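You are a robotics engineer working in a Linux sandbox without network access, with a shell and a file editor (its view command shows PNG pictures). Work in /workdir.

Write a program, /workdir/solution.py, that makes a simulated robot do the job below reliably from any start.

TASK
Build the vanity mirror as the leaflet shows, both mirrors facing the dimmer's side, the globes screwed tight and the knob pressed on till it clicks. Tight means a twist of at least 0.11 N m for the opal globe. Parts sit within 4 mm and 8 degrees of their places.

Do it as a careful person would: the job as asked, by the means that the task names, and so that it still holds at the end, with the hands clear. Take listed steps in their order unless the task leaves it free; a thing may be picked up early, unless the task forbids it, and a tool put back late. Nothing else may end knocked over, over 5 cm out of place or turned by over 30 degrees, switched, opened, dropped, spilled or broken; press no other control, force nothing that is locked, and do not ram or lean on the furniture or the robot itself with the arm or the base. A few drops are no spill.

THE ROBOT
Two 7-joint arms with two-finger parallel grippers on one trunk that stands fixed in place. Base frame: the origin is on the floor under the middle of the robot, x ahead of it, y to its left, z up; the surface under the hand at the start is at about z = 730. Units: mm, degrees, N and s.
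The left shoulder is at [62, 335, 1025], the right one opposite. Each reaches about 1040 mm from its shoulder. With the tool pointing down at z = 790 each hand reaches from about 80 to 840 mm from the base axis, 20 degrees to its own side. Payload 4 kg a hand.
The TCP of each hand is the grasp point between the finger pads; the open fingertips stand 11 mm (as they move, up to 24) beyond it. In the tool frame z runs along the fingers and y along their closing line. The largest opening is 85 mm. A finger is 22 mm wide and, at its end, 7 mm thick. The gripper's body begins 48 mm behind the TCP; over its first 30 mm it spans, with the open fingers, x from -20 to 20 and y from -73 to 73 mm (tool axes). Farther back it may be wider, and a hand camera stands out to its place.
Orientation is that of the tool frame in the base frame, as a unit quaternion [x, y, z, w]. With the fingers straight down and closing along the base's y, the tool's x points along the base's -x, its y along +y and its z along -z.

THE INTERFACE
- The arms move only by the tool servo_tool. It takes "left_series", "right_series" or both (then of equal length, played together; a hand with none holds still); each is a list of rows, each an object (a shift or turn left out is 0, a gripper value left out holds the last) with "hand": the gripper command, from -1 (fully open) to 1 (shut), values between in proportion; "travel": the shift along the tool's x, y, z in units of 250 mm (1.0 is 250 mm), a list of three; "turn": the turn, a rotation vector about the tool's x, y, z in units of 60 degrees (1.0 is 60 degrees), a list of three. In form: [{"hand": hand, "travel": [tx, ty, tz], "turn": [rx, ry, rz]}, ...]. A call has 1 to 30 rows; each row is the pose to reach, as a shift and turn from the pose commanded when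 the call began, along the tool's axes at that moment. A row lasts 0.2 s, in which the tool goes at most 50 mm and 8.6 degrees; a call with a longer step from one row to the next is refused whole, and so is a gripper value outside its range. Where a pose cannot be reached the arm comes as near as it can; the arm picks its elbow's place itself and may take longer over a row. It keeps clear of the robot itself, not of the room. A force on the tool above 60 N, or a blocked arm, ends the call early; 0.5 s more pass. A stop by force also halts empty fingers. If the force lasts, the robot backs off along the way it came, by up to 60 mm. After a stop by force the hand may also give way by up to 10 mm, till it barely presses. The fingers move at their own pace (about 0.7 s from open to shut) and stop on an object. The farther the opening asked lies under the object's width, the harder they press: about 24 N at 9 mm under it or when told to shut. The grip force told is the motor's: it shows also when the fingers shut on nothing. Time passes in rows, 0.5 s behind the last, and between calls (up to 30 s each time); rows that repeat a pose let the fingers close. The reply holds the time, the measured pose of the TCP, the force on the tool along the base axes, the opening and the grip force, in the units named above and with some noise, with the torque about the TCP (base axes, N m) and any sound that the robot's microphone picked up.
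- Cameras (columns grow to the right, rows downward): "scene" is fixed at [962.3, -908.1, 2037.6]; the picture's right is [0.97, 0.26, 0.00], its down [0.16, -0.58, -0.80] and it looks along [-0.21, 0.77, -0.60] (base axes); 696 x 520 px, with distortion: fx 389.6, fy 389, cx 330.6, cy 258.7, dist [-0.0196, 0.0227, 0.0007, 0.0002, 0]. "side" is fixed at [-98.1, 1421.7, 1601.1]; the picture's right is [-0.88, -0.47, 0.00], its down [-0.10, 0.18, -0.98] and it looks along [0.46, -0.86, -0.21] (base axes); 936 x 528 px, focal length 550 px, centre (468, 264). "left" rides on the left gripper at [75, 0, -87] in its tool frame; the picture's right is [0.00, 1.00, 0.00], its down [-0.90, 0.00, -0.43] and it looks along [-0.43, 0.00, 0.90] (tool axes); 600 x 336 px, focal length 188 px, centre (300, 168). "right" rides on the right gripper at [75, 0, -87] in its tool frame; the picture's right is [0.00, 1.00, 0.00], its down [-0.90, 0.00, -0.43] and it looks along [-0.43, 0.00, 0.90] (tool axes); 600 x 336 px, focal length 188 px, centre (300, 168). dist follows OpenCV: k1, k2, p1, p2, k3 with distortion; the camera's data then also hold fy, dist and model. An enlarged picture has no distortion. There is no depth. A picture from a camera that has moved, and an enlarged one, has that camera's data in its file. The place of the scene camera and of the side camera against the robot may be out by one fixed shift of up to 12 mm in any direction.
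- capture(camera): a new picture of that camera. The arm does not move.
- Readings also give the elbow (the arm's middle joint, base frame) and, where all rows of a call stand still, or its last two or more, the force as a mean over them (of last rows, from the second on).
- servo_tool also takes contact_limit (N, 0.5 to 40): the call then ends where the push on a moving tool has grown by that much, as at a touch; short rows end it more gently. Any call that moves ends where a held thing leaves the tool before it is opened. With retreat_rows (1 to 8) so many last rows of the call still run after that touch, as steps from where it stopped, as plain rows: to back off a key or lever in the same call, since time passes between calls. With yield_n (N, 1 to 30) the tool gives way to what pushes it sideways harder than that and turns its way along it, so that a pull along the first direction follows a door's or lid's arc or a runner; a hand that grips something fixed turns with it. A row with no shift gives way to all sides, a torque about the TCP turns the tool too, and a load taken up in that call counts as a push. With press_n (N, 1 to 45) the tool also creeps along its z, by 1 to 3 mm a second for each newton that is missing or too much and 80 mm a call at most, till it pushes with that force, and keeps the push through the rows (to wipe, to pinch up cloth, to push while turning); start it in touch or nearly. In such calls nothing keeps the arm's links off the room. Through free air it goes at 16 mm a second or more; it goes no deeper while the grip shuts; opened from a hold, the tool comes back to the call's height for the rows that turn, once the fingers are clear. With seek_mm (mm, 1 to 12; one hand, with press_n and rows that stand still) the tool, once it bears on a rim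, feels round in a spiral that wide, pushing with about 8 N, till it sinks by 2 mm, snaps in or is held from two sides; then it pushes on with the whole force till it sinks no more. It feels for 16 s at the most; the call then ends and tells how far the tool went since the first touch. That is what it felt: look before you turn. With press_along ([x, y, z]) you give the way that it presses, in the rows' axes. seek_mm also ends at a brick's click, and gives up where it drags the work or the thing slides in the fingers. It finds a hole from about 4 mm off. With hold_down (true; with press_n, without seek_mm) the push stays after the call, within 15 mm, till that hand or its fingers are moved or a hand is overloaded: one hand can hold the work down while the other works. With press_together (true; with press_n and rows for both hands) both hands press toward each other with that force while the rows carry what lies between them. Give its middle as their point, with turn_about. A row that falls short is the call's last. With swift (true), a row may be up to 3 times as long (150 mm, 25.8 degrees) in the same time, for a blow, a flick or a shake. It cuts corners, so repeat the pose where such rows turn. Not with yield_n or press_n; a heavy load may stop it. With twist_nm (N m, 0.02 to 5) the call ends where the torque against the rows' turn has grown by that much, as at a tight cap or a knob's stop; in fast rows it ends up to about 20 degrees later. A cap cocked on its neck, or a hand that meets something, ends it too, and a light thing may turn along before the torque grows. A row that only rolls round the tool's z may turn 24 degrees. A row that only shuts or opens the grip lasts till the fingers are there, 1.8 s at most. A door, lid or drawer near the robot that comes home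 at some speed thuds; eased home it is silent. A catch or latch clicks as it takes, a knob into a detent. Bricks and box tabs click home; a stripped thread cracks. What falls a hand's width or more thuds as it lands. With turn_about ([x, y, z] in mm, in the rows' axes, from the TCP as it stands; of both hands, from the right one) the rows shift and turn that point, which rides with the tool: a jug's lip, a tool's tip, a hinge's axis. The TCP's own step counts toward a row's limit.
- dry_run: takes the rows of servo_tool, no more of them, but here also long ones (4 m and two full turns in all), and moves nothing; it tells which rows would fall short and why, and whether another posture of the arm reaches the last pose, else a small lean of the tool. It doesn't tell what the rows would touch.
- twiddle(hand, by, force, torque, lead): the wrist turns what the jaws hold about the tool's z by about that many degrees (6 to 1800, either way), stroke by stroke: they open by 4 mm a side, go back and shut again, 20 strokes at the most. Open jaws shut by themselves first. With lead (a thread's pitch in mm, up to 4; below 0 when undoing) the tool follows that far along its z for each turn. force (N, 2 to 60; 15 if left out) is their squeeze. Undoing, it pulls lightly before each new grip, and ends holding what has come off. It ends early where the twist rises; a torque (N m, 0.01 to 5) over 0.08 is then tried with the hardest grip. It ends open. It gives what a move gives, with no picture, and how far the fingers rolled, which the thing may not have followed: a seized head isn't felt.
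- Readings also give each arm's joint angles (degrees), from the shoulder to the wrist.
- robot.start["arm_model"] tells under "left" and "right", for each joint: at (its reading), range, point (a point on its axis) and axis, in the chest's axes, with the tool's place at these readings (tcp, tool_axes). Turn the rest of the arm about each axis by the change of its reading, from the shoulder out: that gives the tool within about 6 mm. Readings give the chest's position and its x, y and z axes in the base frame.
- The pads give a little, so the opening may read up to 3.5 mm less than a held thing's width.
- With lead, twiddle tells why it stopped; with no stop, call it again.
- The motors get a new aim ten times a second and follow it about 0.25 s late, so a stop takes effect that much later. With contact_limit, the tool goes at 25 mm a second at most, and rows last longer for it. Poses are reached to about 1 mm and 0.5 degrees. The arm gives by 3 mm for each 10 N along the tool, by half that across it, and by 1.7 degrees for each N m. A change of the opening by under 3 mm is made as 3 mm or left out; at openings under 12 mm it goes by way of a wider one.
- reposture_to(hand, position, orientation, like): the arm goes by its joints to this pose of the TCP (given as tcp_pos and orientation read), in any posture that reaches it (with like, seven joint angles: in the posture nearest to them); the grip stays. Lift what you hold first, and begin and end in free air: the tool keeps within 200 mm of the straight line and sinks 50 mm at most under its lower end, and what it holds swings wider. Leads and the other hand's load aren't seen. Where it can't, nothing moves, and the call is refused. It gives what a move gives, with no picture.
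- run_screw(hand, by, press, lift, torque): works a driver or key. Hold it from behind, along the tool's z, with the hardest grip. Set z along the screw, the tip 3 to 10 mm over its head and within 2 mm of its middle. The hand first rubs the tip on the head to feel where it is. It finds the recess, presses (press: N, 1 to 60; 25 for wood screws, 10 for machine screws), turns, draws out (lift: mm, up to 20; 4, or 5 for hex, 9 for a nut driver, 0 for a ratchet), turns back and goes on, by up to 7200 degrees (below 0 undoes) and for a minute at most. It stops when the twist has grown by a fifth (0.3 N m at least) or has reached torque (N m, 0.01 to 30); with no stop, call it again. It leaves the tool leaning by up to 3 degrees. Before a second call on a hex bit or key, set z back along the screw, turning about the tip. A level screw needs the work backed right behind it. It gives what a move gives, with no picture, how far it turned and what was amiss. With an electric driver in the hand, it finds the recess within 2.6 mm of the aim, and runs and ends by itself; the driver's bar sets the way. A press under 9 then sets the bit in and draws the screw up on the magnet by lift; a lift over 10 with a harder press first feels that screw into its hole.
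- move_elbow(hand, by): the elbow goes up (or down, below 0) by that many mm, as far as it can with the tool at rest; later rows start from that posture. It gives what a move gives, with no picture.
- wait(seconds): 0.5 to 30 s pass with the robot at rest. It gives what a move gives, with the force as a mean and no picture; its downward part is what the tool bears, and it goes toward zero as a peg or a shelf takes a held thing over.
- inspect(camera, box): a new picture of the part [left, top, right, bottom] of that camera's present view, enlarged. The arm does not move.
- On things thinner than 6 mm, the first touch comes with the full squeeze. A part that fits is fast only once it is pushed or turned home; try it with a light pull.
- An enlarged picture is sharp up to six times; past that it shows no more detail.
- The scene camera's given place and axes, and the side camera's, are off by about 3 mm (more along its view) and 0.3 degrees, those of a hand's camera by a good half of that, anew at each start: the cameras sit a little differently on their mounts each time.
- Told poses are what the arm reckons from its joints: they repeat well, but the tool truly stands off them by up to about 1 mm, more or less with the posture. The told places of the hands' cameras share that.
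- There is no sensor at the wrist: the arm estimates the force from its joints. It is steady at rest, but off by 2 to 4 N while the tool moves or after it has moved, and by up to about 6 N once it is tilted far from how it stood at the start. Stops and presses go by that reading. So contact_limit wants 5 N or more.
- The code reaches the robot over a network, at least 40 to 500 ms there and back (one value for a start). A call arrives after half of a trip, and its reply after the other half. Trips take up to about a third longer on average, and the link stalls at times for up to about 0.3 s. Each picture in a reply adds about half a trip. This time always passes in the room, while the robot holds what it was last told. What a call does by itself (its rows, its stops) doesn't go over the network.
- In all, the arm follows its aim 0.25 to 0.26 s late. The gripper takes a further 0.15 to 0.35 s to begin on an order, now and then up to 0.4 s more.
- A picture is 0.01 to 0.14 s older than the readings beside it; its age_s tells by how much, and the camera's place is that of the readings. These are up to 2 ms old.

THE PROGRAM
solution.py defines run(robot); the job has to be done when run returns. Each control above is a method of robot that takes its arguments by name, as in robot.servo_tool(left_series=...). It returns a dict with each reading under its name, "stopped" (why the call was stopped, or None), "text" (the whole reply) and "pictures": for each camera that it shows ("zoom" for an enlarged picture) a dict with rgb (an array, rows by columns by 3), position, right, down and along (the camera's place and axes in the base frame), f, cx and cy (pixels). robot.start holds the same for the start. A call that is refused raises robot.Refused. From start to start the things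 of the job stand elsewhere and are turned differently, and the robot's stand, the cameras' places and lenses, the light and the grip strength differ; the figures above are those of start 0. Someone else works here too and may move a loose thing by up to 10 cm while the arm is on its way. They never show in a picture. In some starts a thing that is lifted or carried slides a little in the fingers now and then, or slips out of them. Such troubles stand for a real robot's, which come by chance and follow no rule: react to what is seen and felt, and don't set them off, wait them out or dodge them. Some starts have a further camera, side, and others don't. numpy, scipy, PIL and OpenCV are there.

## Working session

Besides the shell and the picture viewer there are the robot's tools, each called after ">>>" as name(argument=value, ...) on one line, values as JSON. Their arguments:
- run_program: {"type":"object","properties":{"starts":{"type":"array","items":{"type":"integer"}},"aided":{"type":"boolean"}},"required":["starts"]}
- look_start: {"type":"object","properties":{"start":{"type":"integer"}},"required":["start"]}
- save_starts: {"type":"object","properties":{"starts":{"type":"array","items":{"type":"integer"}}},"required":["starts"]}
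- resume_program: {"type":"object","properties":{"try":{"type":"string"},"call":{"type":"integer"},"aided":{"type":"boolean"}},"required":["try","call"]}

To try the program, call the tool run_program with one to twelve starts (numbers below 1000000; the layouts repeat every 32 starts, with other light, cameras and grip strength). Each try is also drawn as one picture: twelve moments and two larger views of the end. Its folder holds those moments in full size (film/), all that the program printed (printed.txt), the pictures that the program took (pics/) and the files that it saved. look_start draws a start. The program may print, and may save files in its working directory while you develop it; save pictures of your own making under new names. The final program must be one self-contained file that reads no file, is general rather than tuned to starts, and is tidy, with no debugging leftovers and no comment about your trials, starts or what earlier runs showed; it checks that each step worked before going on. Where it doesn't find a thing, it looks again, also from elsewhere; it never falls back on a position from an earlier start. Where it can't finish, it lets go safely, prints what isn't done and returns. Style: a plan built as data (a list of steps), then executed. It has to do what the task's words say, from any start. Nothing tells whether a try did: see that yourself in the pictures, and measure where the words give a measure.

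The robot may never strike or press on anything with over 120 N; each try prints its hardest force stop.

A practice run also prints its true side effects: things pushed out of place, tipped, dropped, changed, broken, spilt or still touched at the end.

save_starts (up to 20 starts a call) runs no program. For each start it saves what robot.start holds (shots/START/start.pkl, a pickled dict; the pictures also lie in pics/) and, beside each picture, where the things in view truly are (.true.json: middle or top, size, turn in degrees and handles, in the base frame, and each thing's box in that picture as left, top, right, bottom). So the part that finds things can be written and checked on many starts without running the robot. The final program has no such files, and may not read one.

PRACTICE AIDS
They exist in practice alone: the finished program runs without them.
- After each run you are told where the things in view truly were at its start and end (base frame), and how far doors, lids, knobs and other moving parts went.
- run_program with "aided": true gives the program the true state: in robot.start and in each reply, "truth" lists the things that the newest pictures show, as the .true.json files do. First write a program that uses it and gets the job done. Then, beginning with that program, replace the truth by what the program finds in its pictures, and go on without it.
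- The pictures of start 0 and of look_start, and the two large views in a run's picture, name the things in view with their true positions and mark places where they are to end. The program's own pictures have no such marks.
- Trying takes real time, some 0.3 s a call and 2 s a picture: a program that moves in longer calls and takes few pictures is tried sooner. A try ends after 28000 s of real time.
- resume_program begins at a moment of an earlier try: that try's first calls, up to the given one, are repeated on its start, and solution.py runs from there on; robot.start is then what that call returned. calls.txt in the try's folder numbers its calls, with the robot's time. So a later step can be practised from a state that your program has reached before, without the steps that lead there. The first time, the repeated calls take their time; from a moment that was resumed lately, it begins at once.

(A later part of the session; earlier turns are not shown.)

```bash
cd /workdir; cat src/a_geometry.py src/b_shapes.py src/c_pictures.py
```

```text
"""Builds the vanity mirror: posts, mirror panel, light bar, globes, magnifier and dimmer knob.

Parts are found by their colours in the hand cameras and measured by fitting the edges of a model.
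For each part a grasp is chosen that is free and within reach both where it lies and where it goes;
the part is measured again in the fingers, set in by touch and checked by eye.
Lengths are in mm, angles in degrees and poses are 4 x 4 matrices in the base frame.
"""
import itertools
from contextlib import suppress
from dataclasses import dataclass
from functools import cached_property

import cv2
import numpy as np
from numpy.linalg import inv, norm
from scipy.spatial import ConvexHull
from scipy.spatial.transform import Rotation

# ---------------------------------------------------------------- geometry

X, Y, Z = np.eye(3)
HAND_DOWN = np.diag([-1.0, 1.0, -1.0])


class Trouble(Exception):
    """A step did not go as expected; it may be tried anew."""


class Fatal(Exception):
    """The job cannot be finished."""


def unit(v):
    v = np.asarray(v, float)
    return v / np.maximum(norm(v, axis=-1, keepdims=True), 1e-9)


def wrap(degrees):
    return (degrees + 180.0) % 360.0 - 180.0


def angle(u, v):
    return np.degrees(np.arccos(np.clip(np.sum(unit(u) * unit(v), axis=-1), -1.0, 1.0)))


def heading(v):
    return np.degrees(np.arctan2(v[1], v[0]))


def bearing(degrees):
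    return np.array([np.cos(np.radians(degrees)), np.sin(np.radians(degrees)), 0.0])


def rotation(vector):
    return cv2.Rodrigues(np.radians(np.asarray(vector, float)))[0]


def rotation_vector(matrix):
    return Rotation.from_matrix(matrix).as_rotvec(degrees=True)


def swing(u, v):
    """The shortest rotation vector that takes direction u to direction v."""
    return unit(np.cross(u, v)) * angle(u, v)


def frame(position=(0.0, 0.0, 0.0), axes=np.eye(3)):
    pose = np.eye(4)
    pose[:3, :3], pose[:3, 3] = axes, position
    return pose


def level(x, y, z, yaw=0.0):
    return frame((x, y, z), rotation(Z * yaw))


def shifted(pose, shift):
    return frame(pose[:3, 3] + shift, pose[:3, :3])


def carried(pose, points):
    return np.asarray(points, float) @ pose[:3, :3].T + pose[:3, 3]


def local(pose, points):
    return (points - pose[:3, 3]) @ pose[:3, :3]


def apart(a, b):
    """Distance and angle between two poses."""
    return norm(a[:3, 3] - b[:3, 3]), norm(rotation_vector(a[:3, :3].T @ b[:3, :3]))


def box_distance(points, boxes):
    """Least signed distance from any of the points to any of the boxes (rows of low and high corners)."""
    if len(points) == 0:
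        return np.inf
    gap = np.maximum(boxes[:, None, 0] - points, points - boxes[:, None, 1])
    deepest = gap.max(axis=2).min()
    return deepest if deepest < 0 else np.sqrt((np.maximum(gap, 0.0) ** 2).sum(axis=2).min())


def block(x, y, z):
    return np.array(list(itertools.product(x, y, z)), float)


def ring(radius, z, x=0.0, y=0.0, count=32):
    turn = np.linspace(0.0, 2 * np.pi, count, endpoint=False)
    return np.stack([x + radius * np.cos(turn), y + radius * np.sin(turn), np.full(count, float(z))], axis=1)


def lathe(profile, x=0.0, y=0.0, count=32):
    return np.vstack([ring(radius, z, x, y, count) for radius, z in profile])


def rectangle(half_x, half_y, z, x=0.0, y=0.0):
    return np.array([(x + i * half_x, y + j * half_y, z) for i, j in ((-1, -1), (1, -1), (1, 1), (-1, 1))], float)


# ---------------------------------------------------------------- shapes of the things

class Solid:
    """A convex piece of one colour, with its faces and edges; a telling one shows which way its thing is turned."""

    def __init__(self, points, tone=None, telling=False):
        hull = ConvexHull(points)
        self.tone, self.telling = tone, telling
        self.corners = hull.points[hull.vertices]
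        self.centre = self.corners.mean(axis=0)
        self.radius = norm(self.corners - self.centre, axis=1).max()
        self.planes = np.unique(hull.equations.round(5), axis=0)
        self.triangles = hull.points[hull.simplices]
        face, corner = np.nonzero(hull.neighbors > np.arange(len(hull.neighbors))[:, None])
        normals = np.stack([hull.equations[face, :3], hull.equations[hull.neighbors[face, corner], :3]], axis=1)
        ends = np.stack([self.triangles[face, (corner + 1) % 3], self.triangles[face, (corner + 2) % 3]], axis=1)
        fold = angle(normals[:, 0], normals[:, 1])
        self.ends, self.normals, self.sharp = ends[fold > 1], normals[fold > 1], fold[fold > 1] > 50

    def edges(self, eye):
        """The edges seen from the eye, and which of them are the outline."""
        facing = np.einsum("ijk,ik->ij", self.normals, unit(eye - self.ends.mean(axis=1)))
        outline = (facing[:, 0] > 0) != (facing[:, 1] > 0)
        seen = outline | ((facing.min(axis=1) > 0.2) & self.sharp)
        return self.ends[seen], outline[seen]

    def hides(self, eye, points, skin=0.4):
        """Which of the points lie in this piece or behind it."""
        rays = eye - points
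        along = np.clip(np.sum((self.centre - points) * rays, axis=1) / np.sum(rays * rays, axis=1), 0, 1)
        hidden = norm(points + along[:, None] * rays - self.centre, axis=1) < self.radius
        height = points[hidden] @ self.planes[:, :3].T + self.planes[:, 3] + skin
        rate = rays[hidden] @ self.planes[:, :3].T
        crossing = -height / np.where(np.abs(rate) < 1e-9, 1e-9, rate)
        enter = np.where(rate < -1e-9, crossing, 0.0).max(axis=1, initial=0.0)
        leave = np.where(rate >= -1e-9, crossing, 1.0).min(axis=1, initial=1.0)
        hidden[hidden] = enter < leave
        return hidden

    def skin(self, spacing):
        """Points all over the surface, about so far apart."""
        points = [self.corners]
        for a, b, c in self.triangles:
            count = int(max(norm(b - a), norm(c - a), norm(c - b)) / spacing * 1.5) + 1
            u, v = np.mgrid[:count + 1, :count + 1].reshape(2, -1, 1) / count
            points.append((a + u * (b - a) + v * (c - a))[(u + v)[:, 0] < 1.001])
        points = np.vstack(points)
        return points[np.unique(np.round(points / spacing), axis=0, return_index=True)[1]]


class Shape:
    """Solids, the main one first, and marks: lines drawn on a face, each with the direction that it is seen from."""

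    def __init__(self, name, solids, marks=(), spacing=5.0):
        self.name, self.solids, self.marks = name, solids, marks
        self.skin = np.vstack([solid.skin(spacing) for solid in solids])
        corners = np.vstack([solid.corners for solid in solids])
        self.box = np.array([corners.min(axis=0), corners.max(axis=0)])
        self.corners = block(*self.box.T)
        self.centre = self.box.mean(axis=0)
        self.radius = norm(corners - self.centre, axis=1).max()


@dataclass(eq=False)
class Thing:
    """seat is its pose in the base's frame once it is built in; clicked tells that it was heard to snap home."""
    shape: Shape
    pose: np.ndarray
    seat: np.ndarray = None
    clicked: bool = False

    @property
    def centre(self):
        return carried(self.pose, self.shape.centre)

    def is_under(self, points):
        return np.all(np.abs(local(self.pose, points) - self.shape.centre)[..., :2] < np.ptp(self.shape.box, axis=0)[:2] / 2, axis=-1)


def closed(points):
    return np.vstack([points, points[:1]])


def upright(points, y):
    """Points of the x-y plane stood up in the x-z plane."""
    return np.stack([points[:, 0], np.full(len(points), float(y)), points[:, 1]], axis=1)


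TABLE_Z, MAT_Z = 730.0, 736.0
LAMP_PLACES = (-105.0, -35.0, 35.0, 105.0)

# The base's origin is the middle of its top; the dimmer's side is -y, and so are the mirrors' faces.
BASE = Shape("base", [Solid(block((-130, 130), (-55, 55), (-30, 0)), "white"),
                      Solid(lathe([(3, 0), (3, 11)], 55, -30, 16))],
             [(closed(rectangle(half, half, 0, x, y)), Z)
              for half, x, y in ((10.5, -100, 22), (10.5, 100, 22), (4.3, -55, -30))], 7)
# The post's groove faces +x.
POST = Shape("post", [Solid(block((-10, 10), (-10, 10), (0, 150)), "brass"),
                      Solid(lathe([(4, 150), (4, 158), (3, 160.6), (1.4, 162)], -2, 0, 16), telling=True)],
             [(np.array([(10, -3.5, 150), (4, -3.5, 150), (4, 3.5, 150), (10, 3.5, 150)], float), Z),
              (np.array([(10, -3.5, 150), (10, -3.5, 22), (10, 3.5, 22), (10, 3.5, 150)], float), X)])
PANEL = Shape("mirror panel", [Solid(block((-95, 95), (-3, 3), (0, 127)), "pink")],
              [(closed(upright(rectangle(81, 53.5, 0, 0, 63.5), -3)), -Y)], 7)
BAR = Shape("light bar", [Solid(block((-130, 130), (-17, 17), (0, 20)), "white")]
            + [Solid(lathe([(11, 20), (11, 32)], x, 0, 24), "brass") for x in LAMP_PLACES],
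            [(closed(ring(7.7, 32, x, 0, 16)), Z) for x in LAMP_PLACES], 6)
GLOBE = Shape("globe", [Solid(lathe([(18 * np.sin(t), 18 * np.cos(t)) for t in np.radians(np.arange(5, 170, 10))]), "white"),
                        Solid(lathe([(12.1, -10), (9.6, -23)]), "white", telling=True),
                        Solid(lathe([(6.7, -23), (6.7, -31.5), (4.5, -34)], count=16), telling=True)])
MAGNIFIER = Shape("magnifier", [Solid(np.vstack([upright(ring(26, 0, count=40), y) for y in (-6, 6)]), "brass"),
                                Solid(lathe([(3, -25.5), (3, -34)], count=12), "brass"),
                                Solid(lathe([(3, -33.5), (8, -36.5), (8, -40)], count=20), "brass"),
                                Solid(block((-4, 4), (-4, 4), (-56, -40)))],
                  [(closed(upright(ring(23, 0), -6)), -Y)])
KNOB = Shape("knob", [Solid(lathe([(13, 0), (13, 18)]), "brass")], [(closed(ring(3.4, 0, count=12)), -Z)])

MAT = Shape("mat", [Solid(block((-170, 170), (-450, 450), (-6, 0)), "purple")], spacing=100)
LEAFLET = Shape("leaflet", [Solid(np.array([(x, y, z) for x, z in ((0, 0), (151, 265), (155, 262), (193, 0))
                                            for y in (-210, 210)], float), "white")], spacing=12)
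LEAFLET_FOOT = Shape("leaflet's foot", [Solid(np.array([(x, y, z) for x, z in ((0, 0), (30, 0), (51, 89), (66, 89))
                                                        for y in (-210, 210)], float), "white")], spacing=100)
POST_REST = Shape("post rest", [Solid(block((-30, 30), (-60, 60), (0, 25)), "oak")], spacing=7)
PANEL_REST = Shape("panel rest", [Solid(block((-20, 20), (-60, 60), (0, 22)), "oak")], spacing=7)
GLOBE_REST = Shape("globe rest", [Solid(block((-20, 20), (-130, 130), (0, 18)), "oak")],
                   [(closed(ring(7.3, 18, 0, y, 16)), Z) for y in LAMP_PLACES])
MAGNIFIER_REST = Shape("magnifier rest", [Solid(block((-25, 25), (-30, 30), (0, 22)), "oak")],
                       [(closed(rectangle(4.8, 4.8, 22)), Z)])


def fingertip(opening):
    """How far the fingertips stand beyond the TCP; the linkage swings them forward as they close."""
    return 57.5 * np.sqrt(1 - ((opening / 2 - 5.65) / 57.5) ** 2) - 33.0


def hand_boxes(opening):
    """The +y half of the hand and wrist as boxes in the tool frame; the first two are the finger."""
    tip, pad = fingertip(opening), opening / 2
    return np.array([[(-11, pad, tip - 38), (11, pad + 7, tip)],
                     [(-11, pad + 7, tip - 45), (11, pad + 13, tip - 6)],
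                     [(-20, pad, tip - 55), (20, pad + 33, tip - 37)],
                     [(-20, pad / 2, -50), (20, pad / 2 + 53, tip - 55)],
                     [(-20, 0, -100), (20, 73, -45)],
                     [(-38, 0, -150), (38, 44, -100)],
                     [(-57, 0, -126), (-30, 25, -84)],
                     [(38, 0, -128), (101, 16, -83)],
                     [(30, 0, -175), (83, 49, -146)],
                     [(-46, 0, -360), (46, 46, -150)]], float)


# ---------------------------------------------------------------- pictures

def between(values, a, b, c=np.inf, d=np.inf):
    """1 from b to c, falling to 0 at a and at d."""
    rising = np.clip((values - a) / (b - a), 0, 1)
    return rising if c == np.inf else rising * np.clip((d - values) / (d - c), 0, 1)


def tones_of(rgb):
    """How much each pixel looks like each material."""
    hue, saturation, value = cv2.split(cv2.cvtColor(rgb, cv2.COLOR_RGB2HSV))
    warm = wrap(hue)
    gilt = saturation + 0.2 * between(warm, 30, 43) + 0.3 * between(warm, 42, 52)
    glare = 0.5 * between(rgb.min(axis=2), 0.88, 0.96)
    return {"white": between(saturation, 0.20, 0.12) * between(value, 0.45, 0.62),
            "brass": np.maximum(between(warm, 10, 18, 62, 72) * between(gilt, 0.58, 0.70) * between(value, 0.1, 0.2), glare),
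            "oak": between(warm, 18, 25, 50, 60) * between(saturation, 0.10, 0.18, 0.58, 0.68) * between(value, 0.3, 0.5),
            "pink": np.maximum(between(warm, -62, -48, -8, 2) * between(saturation, 0.08, 0.16)
                               * between(value + saturation, 0.7, 0.9), glare),
            "purple": between(hue, 235, 250, 302, 315) * between(saturation, 0.10, 0.17) * between(value, 0.95, 0.85)}


def camera_pose(picture):
    """The told pose of a picture's camera, with the columns right, down and along."""
    axes = np.array([picture[key] for key in ("right", "down", "along")]).T
    return frame(picture["position"], Rotation.from_matrix(axes).as_matrix())


class Camera:
    """A hand's camera; error is how far it truly sits off its told pose."""

    ON_TOOL = frame((75.0, 0.0, -87.0), np.array([Y, unit((-0.9026, 0, -0.4305)), unit((-0.4305, 0, 0.9026))]).T)
    PLAY = (2, 2, 3.5, 0.2, 0.2, 0.2)

    def __init__(self, link, name):
        self.link, self.name, self.error = link, name, np.eye(4)
        self.whole = link.robot.start["pictures"][name]

    def enlarged(self, tool, points, border=12.0):
        """An enlarged picture that holds the points, with the tool at that pose."""
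        seen, f = local(tool @ self.ON_TOOL @ self.error, points), self.whole["f"]
        size, depth = np.array(self.whole["rgb"].shape[1::-1], float), np.maximum(seen[:, 2:], 20.0)
        pixels, border = (self.whole["cx"], self.whole["cy"]) + f * seen[:, :2] / depth, f * border / depth
        low, high = np.clip((pixels - border).min(axis=0), 0, size), np.clip((pixels + border).max(axis=0), 0, size)
        extent = size * max(1 / 6, *((high - low) / size))
        corner = np.clip((low + high - extent) / 2, 0, size - extent)
        box = np.round([*corner, *(corner + extent)]).astype(int).tolist()
        return self.link.call("inspect", camera=self.name, box=box)["pictures"]["zoom"]


class View:
    """A picture, and the boxes (with their poses) round the parts of the robot that may be in its way."""

    def __init__(self, picture, source, robot):
        self.source, self.robot, self.told = source, robot, camera_pose(picture)
        self.rgb, self.f, self.middle = picture["rgb"], picture["f"], np.array([picture["cx"], picture["cy"]]) - 0.5

    @property
    def camera(self):
        return self.told @ self.source.error

    @cached_property
    def smooth(self):
        return cv2.GaussianBlur(self.rgb.astype(np.float32) / 255, (0, 0), 0.9)

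    @cached_property
    def lab(self):
        return cv2.cvtColor(self.smooth, cv2.COLOR_RGB2Lab)

    @cached_property
    def tones(self):
        return {name: tone.astype(np.float32) for name, tone in tones_of(self.smooth).items()}

    @cached_property
    def screens(self):
        return [(pose, Solid(corners)) for pose, boxes in self.robot for corners in boxes
                if self.holds(self.project(carried(pose, corners))[0], -600).any()]

    def project(self, points, camera=None):
        seen = local(self.camera if camera is None else camera, points)
        depth = np.maximum(seen[..., 2:], 1.0)
        return self.middle + self.f * seen[..., :2] / depth, depth[..., 0]

    def holds(self, pixels, border=3):
        return np.all((pixels >= border) & (pixels <= np.array(self.rgb.shape[1::-1]) - 1 - border), axis=-1)

    def shows(self, thing):
        """Whether some of the thing may be in the picture."""
        pixel, depth = self.project(thing.centre)
        return self.holds(pixel, -2 * self.f * thing.shape.radius / max(depth - thing.shape.radius, 1.0))

    def cover(self, placed_solids, grow=0.0):
        """The pixels that the (pose, solid) pairs cover, grown by some mm."""
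        mask = np.zeros(self.rgb.shape[:2], np.uint8)
        for pose, solid in placed_solids:
            pixels, depth = self.project(carried(pose, solid.corners))
            if depth.min() > 5:
                outline = cv2.convexHull(np.round(pixels).astype(np.int32))
                cv2.fillConvexPoly(mask, outline, 1)
                cv2.polylines(mask, [outline], True, 1, int(np.clip(2 * grow * self.f / np.median(depth), 1, 40)))
        return mask.astype(bool)


def sampled(image, pixels):
    """The image's values at an n x m array of pixel positions."""
    return cv2.remap(image, pixels.astype(np.float32), None, cv2.INTER_LINEAR, borderMode=cv2.BORDER_REPLICATE)
```

```bash
cd /workdir; cat src/d_fitting.py src/e_arm.py
```

```text
# ---------------------------------------------------------------- fitting a shape's edges to pictures

class Tracing:
    """Points along the edges of a thing that one view should show, in the thing's own frame."""

    def __init__(self, view, thing, others):
        self.view, self.thing = view, thing
        eye, shape = view.camera[:3, 3], thing.shape
        own_eye = local(thing.pose, eye)
        ends, inside, tones, marks, outlines = [], [], [], [], []
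        for solid in shape.solids:
            edges, outline = solid.edges(own_eye)
            ends.append(edges)
            inside.append(np.tile(solid.centre, (len(edges), 1)))
            tones += [solid.tone if flag else None for flag in outline]
            marks += list(outline & solid.telling)
            outlines += list(outline)
        for line, facing in shape.marks:
            if np.dot(unit(own_eye - line[0]), facing) > 0.2:
                ends.append(np.stack([line[:-1], line[1:]], axis=1))
                inside.append(np.tile(line.mean(axis=0), (len(line) - 1, 1)))
                tones += [None] * (len(line) - 1)
                marks += [True] * (len(line) - 1)
                outlines += [False] * (len(line) - 1)
        ends = np.vstack(ends)
        pixels, _ = view.project(carried(thing.pose, ends))
        spans = norm(pixels[:, 1] - pixels[:, 0], axis=1)
        counts = np.clip(np.round(spans / 7), 1, 80).astype(int)
        edge = np.repeat(np.arange(len(ends)), counts)
        share = (np.arange(len(edge)) - np.repeat(np.cumsum(counts) - counts, counts) + 0.5) / counts[edge]
        along = (ends[:, 1] - ends[:, 0])[edge]
        points = ends[edge, 0] + share[:, None] * along
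        placed = carried(thing.pose, points)
        pixels, depth = view.project(placed)
        keep = view.holds(pixels) & (depth > 30) & (spans[edge] > 0.5)
        for solid in shape.solids:
            keep[keep] = ~solid.hides(own_eye, points[keep])
        nearby = [other for other in others if other is not thing and
                  norm(np.cross(other.centre - eye, unit(thing.centre - eye))) < other.shape.radius + shape.radius]
        for pose, solid in view.screens + [(other.pose, solid) for other in nearby for solid in other.shape.solids]:
            keep[keep] = ~solid.hides(local(pose, eye), local(pose, placed[keep]), 0.8)
        self.points, self.along, self.inside = points[keep], unit(along[keep]), np.vstack(inside)[edge][keep]
        self.length = ((spans / counts)[edge] * depth / view.f)[keep]
        self.tone, self.mark = np.array(tones, object)[edge][keep], np.array(marks)[edge][keep]
        self.outline = np.array(outlines)[edge][keep]

    def project(self, camera):
        """Each point's pixel, the edge's outward normal there and the mm that a pixel spans."""
        pixels, depth = self.view.project(carried(self.thing.pose, self.points), camera)
        ahead, _ = self.view.project(carried(self.thing.pose, self.points + self.along), camera)
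        inside, _ = self.view.project(carried(self.thing.pose, self.inside), camera)
        normals = unit(ahead - pixels)[:, ::-1] * (1, -1)
        normals *= np.where(np.sum(normals * (pixels - inside), axis=1) < 0, -1, 1)[:, None]
        return pixels, normals, depth / self.view.f

    def match(self, camera, reach):
        """Looks across each edge, up to reach mm either way, for the likeliest step in colour."""
        pixels, normals, scale = self.project(camera)
        half = np.maximum(reach / scale, 2.5)
        count = int(np.clip(half.max(), 4, 40))
        pitch = half / count
        offsets = np.arange(-count - 4, count + 5) * pitch[:, None]
        line = pixels[:, None] + offsets[..., None] * normals[:, None]
        beside = 1.5 * (normals[:, ::-1] * (1, -1))[:, None]
        colour = sum(sampled(self.view.lab, line + k * beside) for k in (-1, 0, 1)) / 3
        step = np.zeros(offsets.shape)
        step[:, 1:-1] = norm(colour[:, 2:] - colour[:, :-2], axis=2) / np.minimum(pitch, 1.5)[:, None]
        merit = step / (step + 12.0)
        self.within, self.beyond = np.ones(offsets.shape), np.zeros(offsets.shape)
        for tone in set(self.tone) - {None}:
            rows = self.tone == tone
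            depth = (np.maximum(1.2 / scale[rows], 3.0)[:, None] * normals[rows])[:, None]
            self.within[rows] = sampled(self.view.tones[tone], line[rows] - depth)
            self.beyond[rows] = sampled(self.view.tones[tone], line[rows] + depth)
        merit *= (0.4 + 0.6 * self.within) * (1 - 0.4 * self.beyond) * np.exp(-0.5 * (offsets / half[:, None]) ** 2)
        peak = (step >= np.roll(step, 1, axis=1)) & (step > np.roll(step, -1, axis=1)) & (step > 2.5)
        merit *= peak & (np.abs(offsets) <= half[:, None]) & self.view.holds(line, 1)
        row, best = np.arange(len(pixels)), np.clip(merit.argmax(axis=1), 1, offsets.shape[1] - 2)
        before, at, after = (step[row, best + k] for k in (-1, 0, 1))
        fine = np.clip(0.5 * (before - after) / np.minimum(before - 2 * at + after, -1e-6), -0.5, 0.5)
        self.found = pixels + ((offsets[row, best] + fine * pitch)[:, None] * normals)
        self.strength = np.where(merit[row, best] > 0, np.clip(at / 8.0, 0, 1), 0.0)
        self.within, self.beyond = self.within[:, count + 4], self.beyond[:, count + 4]

    def errors(self, camera):
        """How far each found edge lies from the model's in mm, its spread, and the way that closes the gap."""
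        pixels, normals, scale = self.project(camera)
        slope = (pixels - self.view.middle) / self.view.f
        way = np.column_stack([normals, -np.sum(normals * slope, axis=1)]) @ camera[:3, :3].T
        return np.sum((self.found - pixels) * normals, axis=1) * scale, np.hypot(0.3, 0.5 * scale), way


@dataclass
class Fit:
    """How well a model lies on the pictures; all but seen (mm of edge) are shares."""
    seen: float = 0.0
    edges: float = 0.0
    colour: float = 0.0
    marks: float = 0.0

    @property
    def quality(self):
        return self.edges * (0.6 + 0.4 * self.colour) * min(self.seen / 50, 1.0)

    @property
    def merit(self):
        return self.quality + 0.5 * self.marks


@dataclass
class Freedom:
    """How far things that move as one may be off: three shifts and three turns about the pivot, along the axes."""
    things: list
    spreads: tuple
    axes: np.ndarray
    pivot: np.ndarray


LEVEL = 0.01


def standing(things, shift=8.0, lift=3.0, tilt=1.0, turn=8.0):
    return Freedom(things, (shift, shift, lift, tilt, tilt, turn), np.eye(3), things[0].centre)


def motion(change, axes, pivot):
    """A shift and a turn about the pivot, both given along the axes."""
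    turn = rotation(axes @ change[3:])
    return frame(pivot + axes @ change[:3] - turn @ pivot, turn)


def fit(views, freedoms, others=(), reach=6.0, calibrate=False):
    """Moves things until their edges lie on those in the views, and returns a Fit for each freedom.

    The others may hide edges. Fitted along with them are a small drift of each camera place, a swell
    of the outlines by blur and, with calibrate, the errors of the cameras.
    """
    groups = {thing: k for k, freedom in enumerate(freedoms) for thing in freedom.things}
    sources = list({view.source: None for view in views}) if calibrate else []
    stations = {view: next(first for first in views if apart(first.told, view.told)[0] < 1) for view in views}
    unknowns = {("pose", k): freedom.spreads for k, freedom in enumerate(freedoms)}
    unknowns.update({("error", source): Camera.PLAY for source in sources})
    unknowns.update({("drift", view): (np.hypot(0.35, 0.002 * norm(view.told[:3, 3] - freedoms[0].pivot)),) * 3
                     for view in stations.values()})
    unknowns.update({("swell", view, k): (0.25,) for view in views for k in range(len(freedoms))})
    ends = np.cumsum([len(spreads) for spreads in unknowns.values()])
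    slots = {key: slice(end - len(spreads), end) for (key, spreads), end in zip(unknowns.items(), ends)}
    spreads = np.concatenate(list(unknowns.values()))
    state = np.zeros(len(spreads))
    poses, errors = {thing: thing.pose for thing in groups}, {source: source.error for source in sources}
    screens = [*groups, *(other for other in others if other not in groups)]

    def camera(view):
        return shifted(view.camera, state[slots["drift", stations[view]]])

    def equations(tracing, tolerance):
        view, group = tracing.view, groups[tracing.thing]
        error, spread, way = tracing.errors(camera(view))
        error -= tracing.outline * state[slots["swell", view, group]]
        weight = tracing.strength * np.minimum(tracing.length / 12, 0.5) * np.where(tracing.outline | tracing.mark, 1, 0.3)
        weight /= spread ** 2 * (1 + (error / np.maximum(spread * 1.2, tolerance)) ** 2)
        points, axes = carried(tracing.thing.pose, tracing.points), freedoms[group].axes
        lever = np.radians(np.cross(points - freedoms[group].pivot - axes @ state[slots["pose", group]][:3], way))
        slopes = np.zeros((len(points), len(state)))
        slopes[:, slots["pose", group]] = np.hstack([way @ axes, lever @ axes])
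        slopes[:, slots["drift", stations[view]]] = -way
        slopes[:, slots["swell", view, group]] = tracing.outline[:, None]
        if calibrate:
            lever, axes = np.radians(np.cross(points - view.camera[:3, 3], way)), view.told[:3, :3]
            slopes[:, slots["error", view.source]] = -np.hstack([way @ axes, lever @ axes])
        return slopes.T @ (slopes * weight[:, None]), slopes.T @ (weight * error)

    for span in [reach * 0.6 ** k for k in range(8) if reach * 0.6 ** k > 1.5] + [1.5, 1.2]:
        tracings = [Tracing(view, thing, screens) for view in views for thing in groups if view.shows(thing)]
        tracings = [tracing for tracing in tracings if len(tracing.points) > 3]
        for anew in (True, False, True, False):
            normal, pull = np.diag(1 / spreads ** 2), -state / spreads ** 2
            for tracing in tracings:
                if anew:
                    tracing.match(camera(tracing.view), span)
                more = equations(tracing, span * (0.35 if anew else 0.25))
                normal, pull = normal + more[0], pull + more[1]
            state += np.linalg.solve(normal, pull)
            for thing, k in groups.items():
                thing.pose = motion(state[slots["pose", k]], freedoms[k].axes, freedoms[k].pivot) @ poses[thing]
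            for source in sources:
                source.error = motion(state[slots["error", source]], np.eye(3), np.zeros(3)) @ errors[source]
    return [judge([(tracing, camera(tracing.view)) for tracing in tracings if tracing.thing in freedom.things])
            for freedom in freedoms]


def judge(tracings):
    """Rates a fit; short edges across a thing count for more than their length, as they alone fix it lengthwise."""
    if not tracings:
        return Fit()
    rows = []
    for tracing, camera in tracings:
        tracing.match(camera, 1.5)
        error, spread, _ = tracing.errors(camera)
        way = np.abs(tracing.along).argmax(axis=1)
        rarity = 1 / np.sqrt(np.bincount(way, tracing.length)[way] + 10)
        rows.append(np.column_stack([tracing.length, rarity, tracing.strength * np.exp(-0.5 * (error / (2 * spread)) ** 2),
                                     tracing.within * (1 - 0.7 * tracing.beyond), np.not_equal(tracing.tone, None),
                                     tracing.mark]))
    length, rarity, support, colour, toned, mark = np.vstack(rows).T
    weight = length * rarity * (1 + toned)
    return Fit(length.sum(), np.sum(support * weight) / weight.sum(),
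               np.sum(colour * length * toned) / max(np.sum(length * toned), 1e-6),
               (np.sum(support * length * mark) + 2.5) / (np.sum(length * mark) + 5.0))


def best_fit(views, thing, poses, freedom, others, reach, doubt=0.0):
    """Fits a thing from each of the poses and keeps the best result; it has to beat the first by the doubt."""
    results = []
    for pose in poses:
        thing.pose = pose
        result = fit(views, [freedom()], others, reach)[0]
        results.append((result.merit - doubt * bool(results), result, thing.pose))
    _, result, thing.pose = max(results, key=lambda entry: entry[0])
    return result

# ---------------------------------------------------------------- arms

class Link:
    """The robot's controls, remembering the newest readings and the sounds heard."""

    def __init__(self, robot):
        self.robot, self.readings, self.sounds = robot, robot.start, []

    def call(self, control, **arguments):
        try:
            reply = getattr(self.robot, control)(**arguments)
        except self.robot.Refused as refusal:
            raise Trouble(f"{control} was refused: {refusal}") from refusal
        if "left_tcp_pos" in reply:
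            self.readings = reply
        if reply.get("heard"):
            self.sounds.append(str(reply["heard"]))
        return reply


def tool_axes(lean, yaw):
    """The tool turned about the vertical and then leaned from straight down by a rotation vector."""
    return rotation(lean) @ rotation(Z * yaw) @ HAND_DOWN


class Arm:
    STEP_MM, STEP_DEGREES, ROWS = 42.0, 8.0, 20
    FULL_OPENING = 85.2

    def __init__(self, link, side):
        self.link, self.side = link, side
        start = link.robot.start
        model = start["arm_model"][side]
        joints = np.array(model["point"], float)
        shoulder = np.array([joints[0, 0], joints[0, 1], joints[1, 2]])
        self.shoulder = np.array(start["chest position"]) + shoulder @ np.array(start["chest axes"])
        self.upper, self.fore = norm(joints[3] - shoulder), norm(joints[5] - joints[3])
        self.hand = norm(model["tcp"] - joints[5])
        self.roll_sign = np.sign(np.dot(model["axis"][6], model["tool_axes"][2]))
        self.outward = np.sign(self.shoulder[1])
        self.aim, self.trust = self.pose, 3
        self.asked = self.opening
        self.camera = Camera(link, side)
        self.load = self.in_hand = self.as_gripped = None

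    def reading(self, name):
        return self.link.readings[f"{self.side}_{name}"]

    @property
    def pose(self):
        return frame(self.reading("tcp_pos"), Rotation.from_quat(self.reading("orientation")).as_matrix())

    @property
    def opening(self):
        return float(np.clip(self.reading("gripper_width"), 0.0, self.FULL_OPENING))

    @property
    def roll(self):
        return self.roll_sign * self.reading("joint angles")[6]

    def holds(self):
        return self.opening > HANDLING[self.load.shape].width - 4.5

    def boxes(self, fingers_only):
        """The corners, in the tool frame, of boxes round the fingers and palm, or round all up to the elbow."""
        boxes = hand_boxes(self.opening)
        corners = [block(*box.T) * (1, side, 1) for box in (boxes[:5] if fingers_only else boxes) for side in (1, -1)]
        if not fingers_only:
            cube = block(*[(-45, 45)] * 3)
            corners.append(np.vstack([cube - Z * self.hand, cube + local(self.pose, np.array(self.reading("elbow")))]))
        return corners

    def posture(self, poses):
        """Shoulder-to-wrist distance, wrist bend, wrist roll, elbow and wrist, with the elbow up."""
        along = poses[..., :3, 2]
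        wrist = poses[..., :3, 3] - self.hand * along
        span = norm(wrist - self.shoulder, axis=-1, keepdims=True)
        line = (wrist - self.shoulder) / span
        ahead = np.minimum((self.upper ** 2 - self.fore ** 2 + span ** 2) / (2 * span), self.upper)
        elbow = self.shoulder + ahead * line + np.sqrt(self.upper ** 2 - ahead ** 2) * unit(Z - line[..., 2:] * line)
        forearm = unit(wrist - elbow)
        roll = np.degrees(np.arctan2(-np.sum(forearm * poses[..., :3, 1], axis=-1),
                                     np.sum(forearm * poses[..., :3, 0], axis=-1)))
        return span[..., 0], angle(forearm, along), roll, elbow, wrist

    def comfort(self, poses, any_roll=False):
        """Roughly the degrees left to the nearest joint limit or singular posture; below 0 is out of reach."""
        span, bend, roll, _, wrist = self.posture(poses)
        margins = [(self.upper + self.fore - 6 - span) / 2, (span - 290) / 2, 110 - bend, bend - 15,
                   (wrist[..., 0] - 170) / 2, (norm((wrist - self.shoulder)[..., :2], axis=-1) - 190) / 2,
                   (self.outward * wrist[..., 1] + 380) / 8, (self.outward * poses[..., 1, 3] + 360) / 8]
        return np.min(margins if any_roll else margins + [165 - np.abs(roll)], axis=0)

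    def reach_gap(self, poses):
        """The level shift toward the shoulder that brings each pose within reach."""
        offset = self.posture(poses)[4] - self.shoulder
        limit = np.sqrt(np.maximum((self.upper + self.fore - 20) ** 2 - offset[..., 2:] ** 2, 0.0))
        return -unit(offset * (1, 1, 0)) * np.maximum(norm(offset[..., :2], axis=-1, keepdims=True) - limit, 0.0)

    def state(self, pose, near_roll=0.0):
        """A pose as position, lean and wrist roll; a straight line between two of these keeps the roll in its range."""
        return np.array([*pose[:3, 3], *swing(-Z, pose[:3, 2])[:2], near_roll + wrap(self.posture(pose)[2] - near_roll)])

    def poses(self, states):
        flat = states.reshape(-1, 6)
        poses = np.tile(np.eye(4), (len(flat), 1, 1))
        poses[:, :3, :3] = Rotation.from_rotvec(flat[:, 3:] * (1, 1, 0), degrees=True).as_matrix() @ HAND_DOWN
        poses[:, :3, 3] = flat[:, :3]
        rolls = flat[:, 5] - self.posture(poses)[2]
        poses[:, :3, :3] = poses[:, :3, :3] @ Rotation.from_rotvec(rolls[:, None] * Z, degrees=True).as_matrix()
        return poses.reshape(*states.shape[:-1], 4, 4)

    def strides(self, poses):
        """How many rows it takes from each pose of a series to the next."""
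        before, after = poses[..., :-1, :3, :], poses[..., 1:, :3, :]
        turn = np.degrees(np.arccos(np.clip((np.sum(before[..., :3] * after[..., :3], axis=(-1, -2)) - 1) / 2, -1, 1)))
        return np.maximum(norm(after[..., 3] - before[..., 3], axis=-1) / self.STEP_MM, turn / self.STEP_DEGREES)

    def path(self, states):
        """Row poses along straight legs through the states."""
        shares, rows = np.linspace(0, 1, 40), []
        for a, b in zip(states, states[1:]):
            progress = np.cumsum([0, *self.strides(self.poses(a + shares[:, None] * (b - a)))])
            marks = np.linspace(0, progress[-1], int(progress[-1] + 0.999) + 1)[1:]
            rows += [a + share * (b - a) for share in np.interp(marks, progress, shares)]
        return self.poses(np.array(rows or states[-1:]))

    def rows(self, poses):
        grip = float(np.clip(1 - 2 * self.asked / self.FULL_OPENING, -1, 1))
        steps = [inv(self.aim) @ pose for pose in poses]
        return {f"{self.side}_series": [{"hand": grip, "travel": (step[:3, 3] / 250).tolist(),
                                         "turn": (rotation_vector(step[:3, :3]) / 60).tolist()} for step in steps]}

    def send(self, poses, **options):
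        """Plays rows and keeps track of the commanded pose, which a stop or a press leaves uncertain."""
        reply = self.link.call("servo_tool", **self.rows(poses), **options)
        self.aim = poses[-1]
        distance, turn = apart(self.aim, self.pose)
        if reply["stopped"] or "press_n" in options or distance > 3 or turn > 2:
            self.forget_aim()
        elif self.trust < 3 and not options:
            self.trust += 1
            error = inv(self.aim) @ self.pose
            self.aim = self.aim @ frame(error[:3, 3] / self.trust, rotation(rotation_vector(error[:3, :3]) / self.trust))
        return reply

    def forget_aim(self):
        self.aim, self.trust = self.pose, 0

    def follow(self, poses):
        """Moves through free air and checks that the tool got there."""
        for first in range(0, len(poses), self.ROWS):
            rows = list(poses[first:first + self.ROWS])
            if norm(rows[0][:3, 3] - self.aim[:3, 3]) > 48 or apart(rows[0], self.aim)[1] > 8.4:
                rows = self.line(rows[0]) + rows[1:]
            unsure = self.trust == 0
            reply = self.send(rows[:30])
            distance, turn = apart(rows[-1], self.pose)
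            if reply["stopped"] or distance > (30 if unsure else 12) or turn > 8:
                raise Trouble(f"the {self.side} hand did not get through: {reply['stopped'] or 'it fell short'}")

    def raise_elbow(self):
        """Left to itself the elbow sags sideways, until the shoulder's joints run into their stops."""
        if abs(self.reading("joint angles")[2]) > 30:
            with suppress(Trouble):
                self.link.call("move_elbow", hand=self.side, by=200)

    def travel(self, poses):
        """Follows a long way in stages, keeping the elbow up."""
        for stage in np.array_split(poses, len(poses) // 16 + 1):
            self.raise_elbow()
            self.follow(stage)
        self.raise_elbow()

    def line(self, goal, step=STEP_MM):
        shift, turn = goal[:3, 3] - self.aim[:3, 3], rotation_vector(goal[:3, :3] @ self.aim[:3, :3].T)
        count = int(max(norm(shift) / step, norm(turn) / min(self.STEP_DEGREES, step / 2))) + 1
        return [frame(self.aim[:3, 3] + t * shift, rotation(t * turn) @ self.aim[:3, :3])
                for t in np.arange(1, count + 1) / count]

    def move(self, goal, step=STEP_MM):
        self.follow(self.line(goal, step))

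    def feel(self, goal, limit=6.0, step=2.5):
        """Moves in a line until the tool is there or touches something; tells whether it touched."""
        poses = self.line(goal, step)
        return any(self.send(poses[first:first + 30], contact_limit=limit)["stopped"]
                   for first in range(0, len(poses), 30))

    def press_down(self, force, rows=8, **options):
        return self.send([self.aim] * rows, press_n=force, press_along=(-Z @ self.aim[:3, :3]).tolist(), **options)

    def twiddle(self, by, **options):
        reply = self.link.call("twiddle", hand=self.side, by=by, **options)
        self.asked = self.opening
        self.forget_aim()
        return reply

    def fingers(self, opening):
        if abs(opening - self.asked) > 1:
            self.asked = opening
            trust = self.trust
            self.send([self.aim])
            self.trust = min(trust, self.trust)
```

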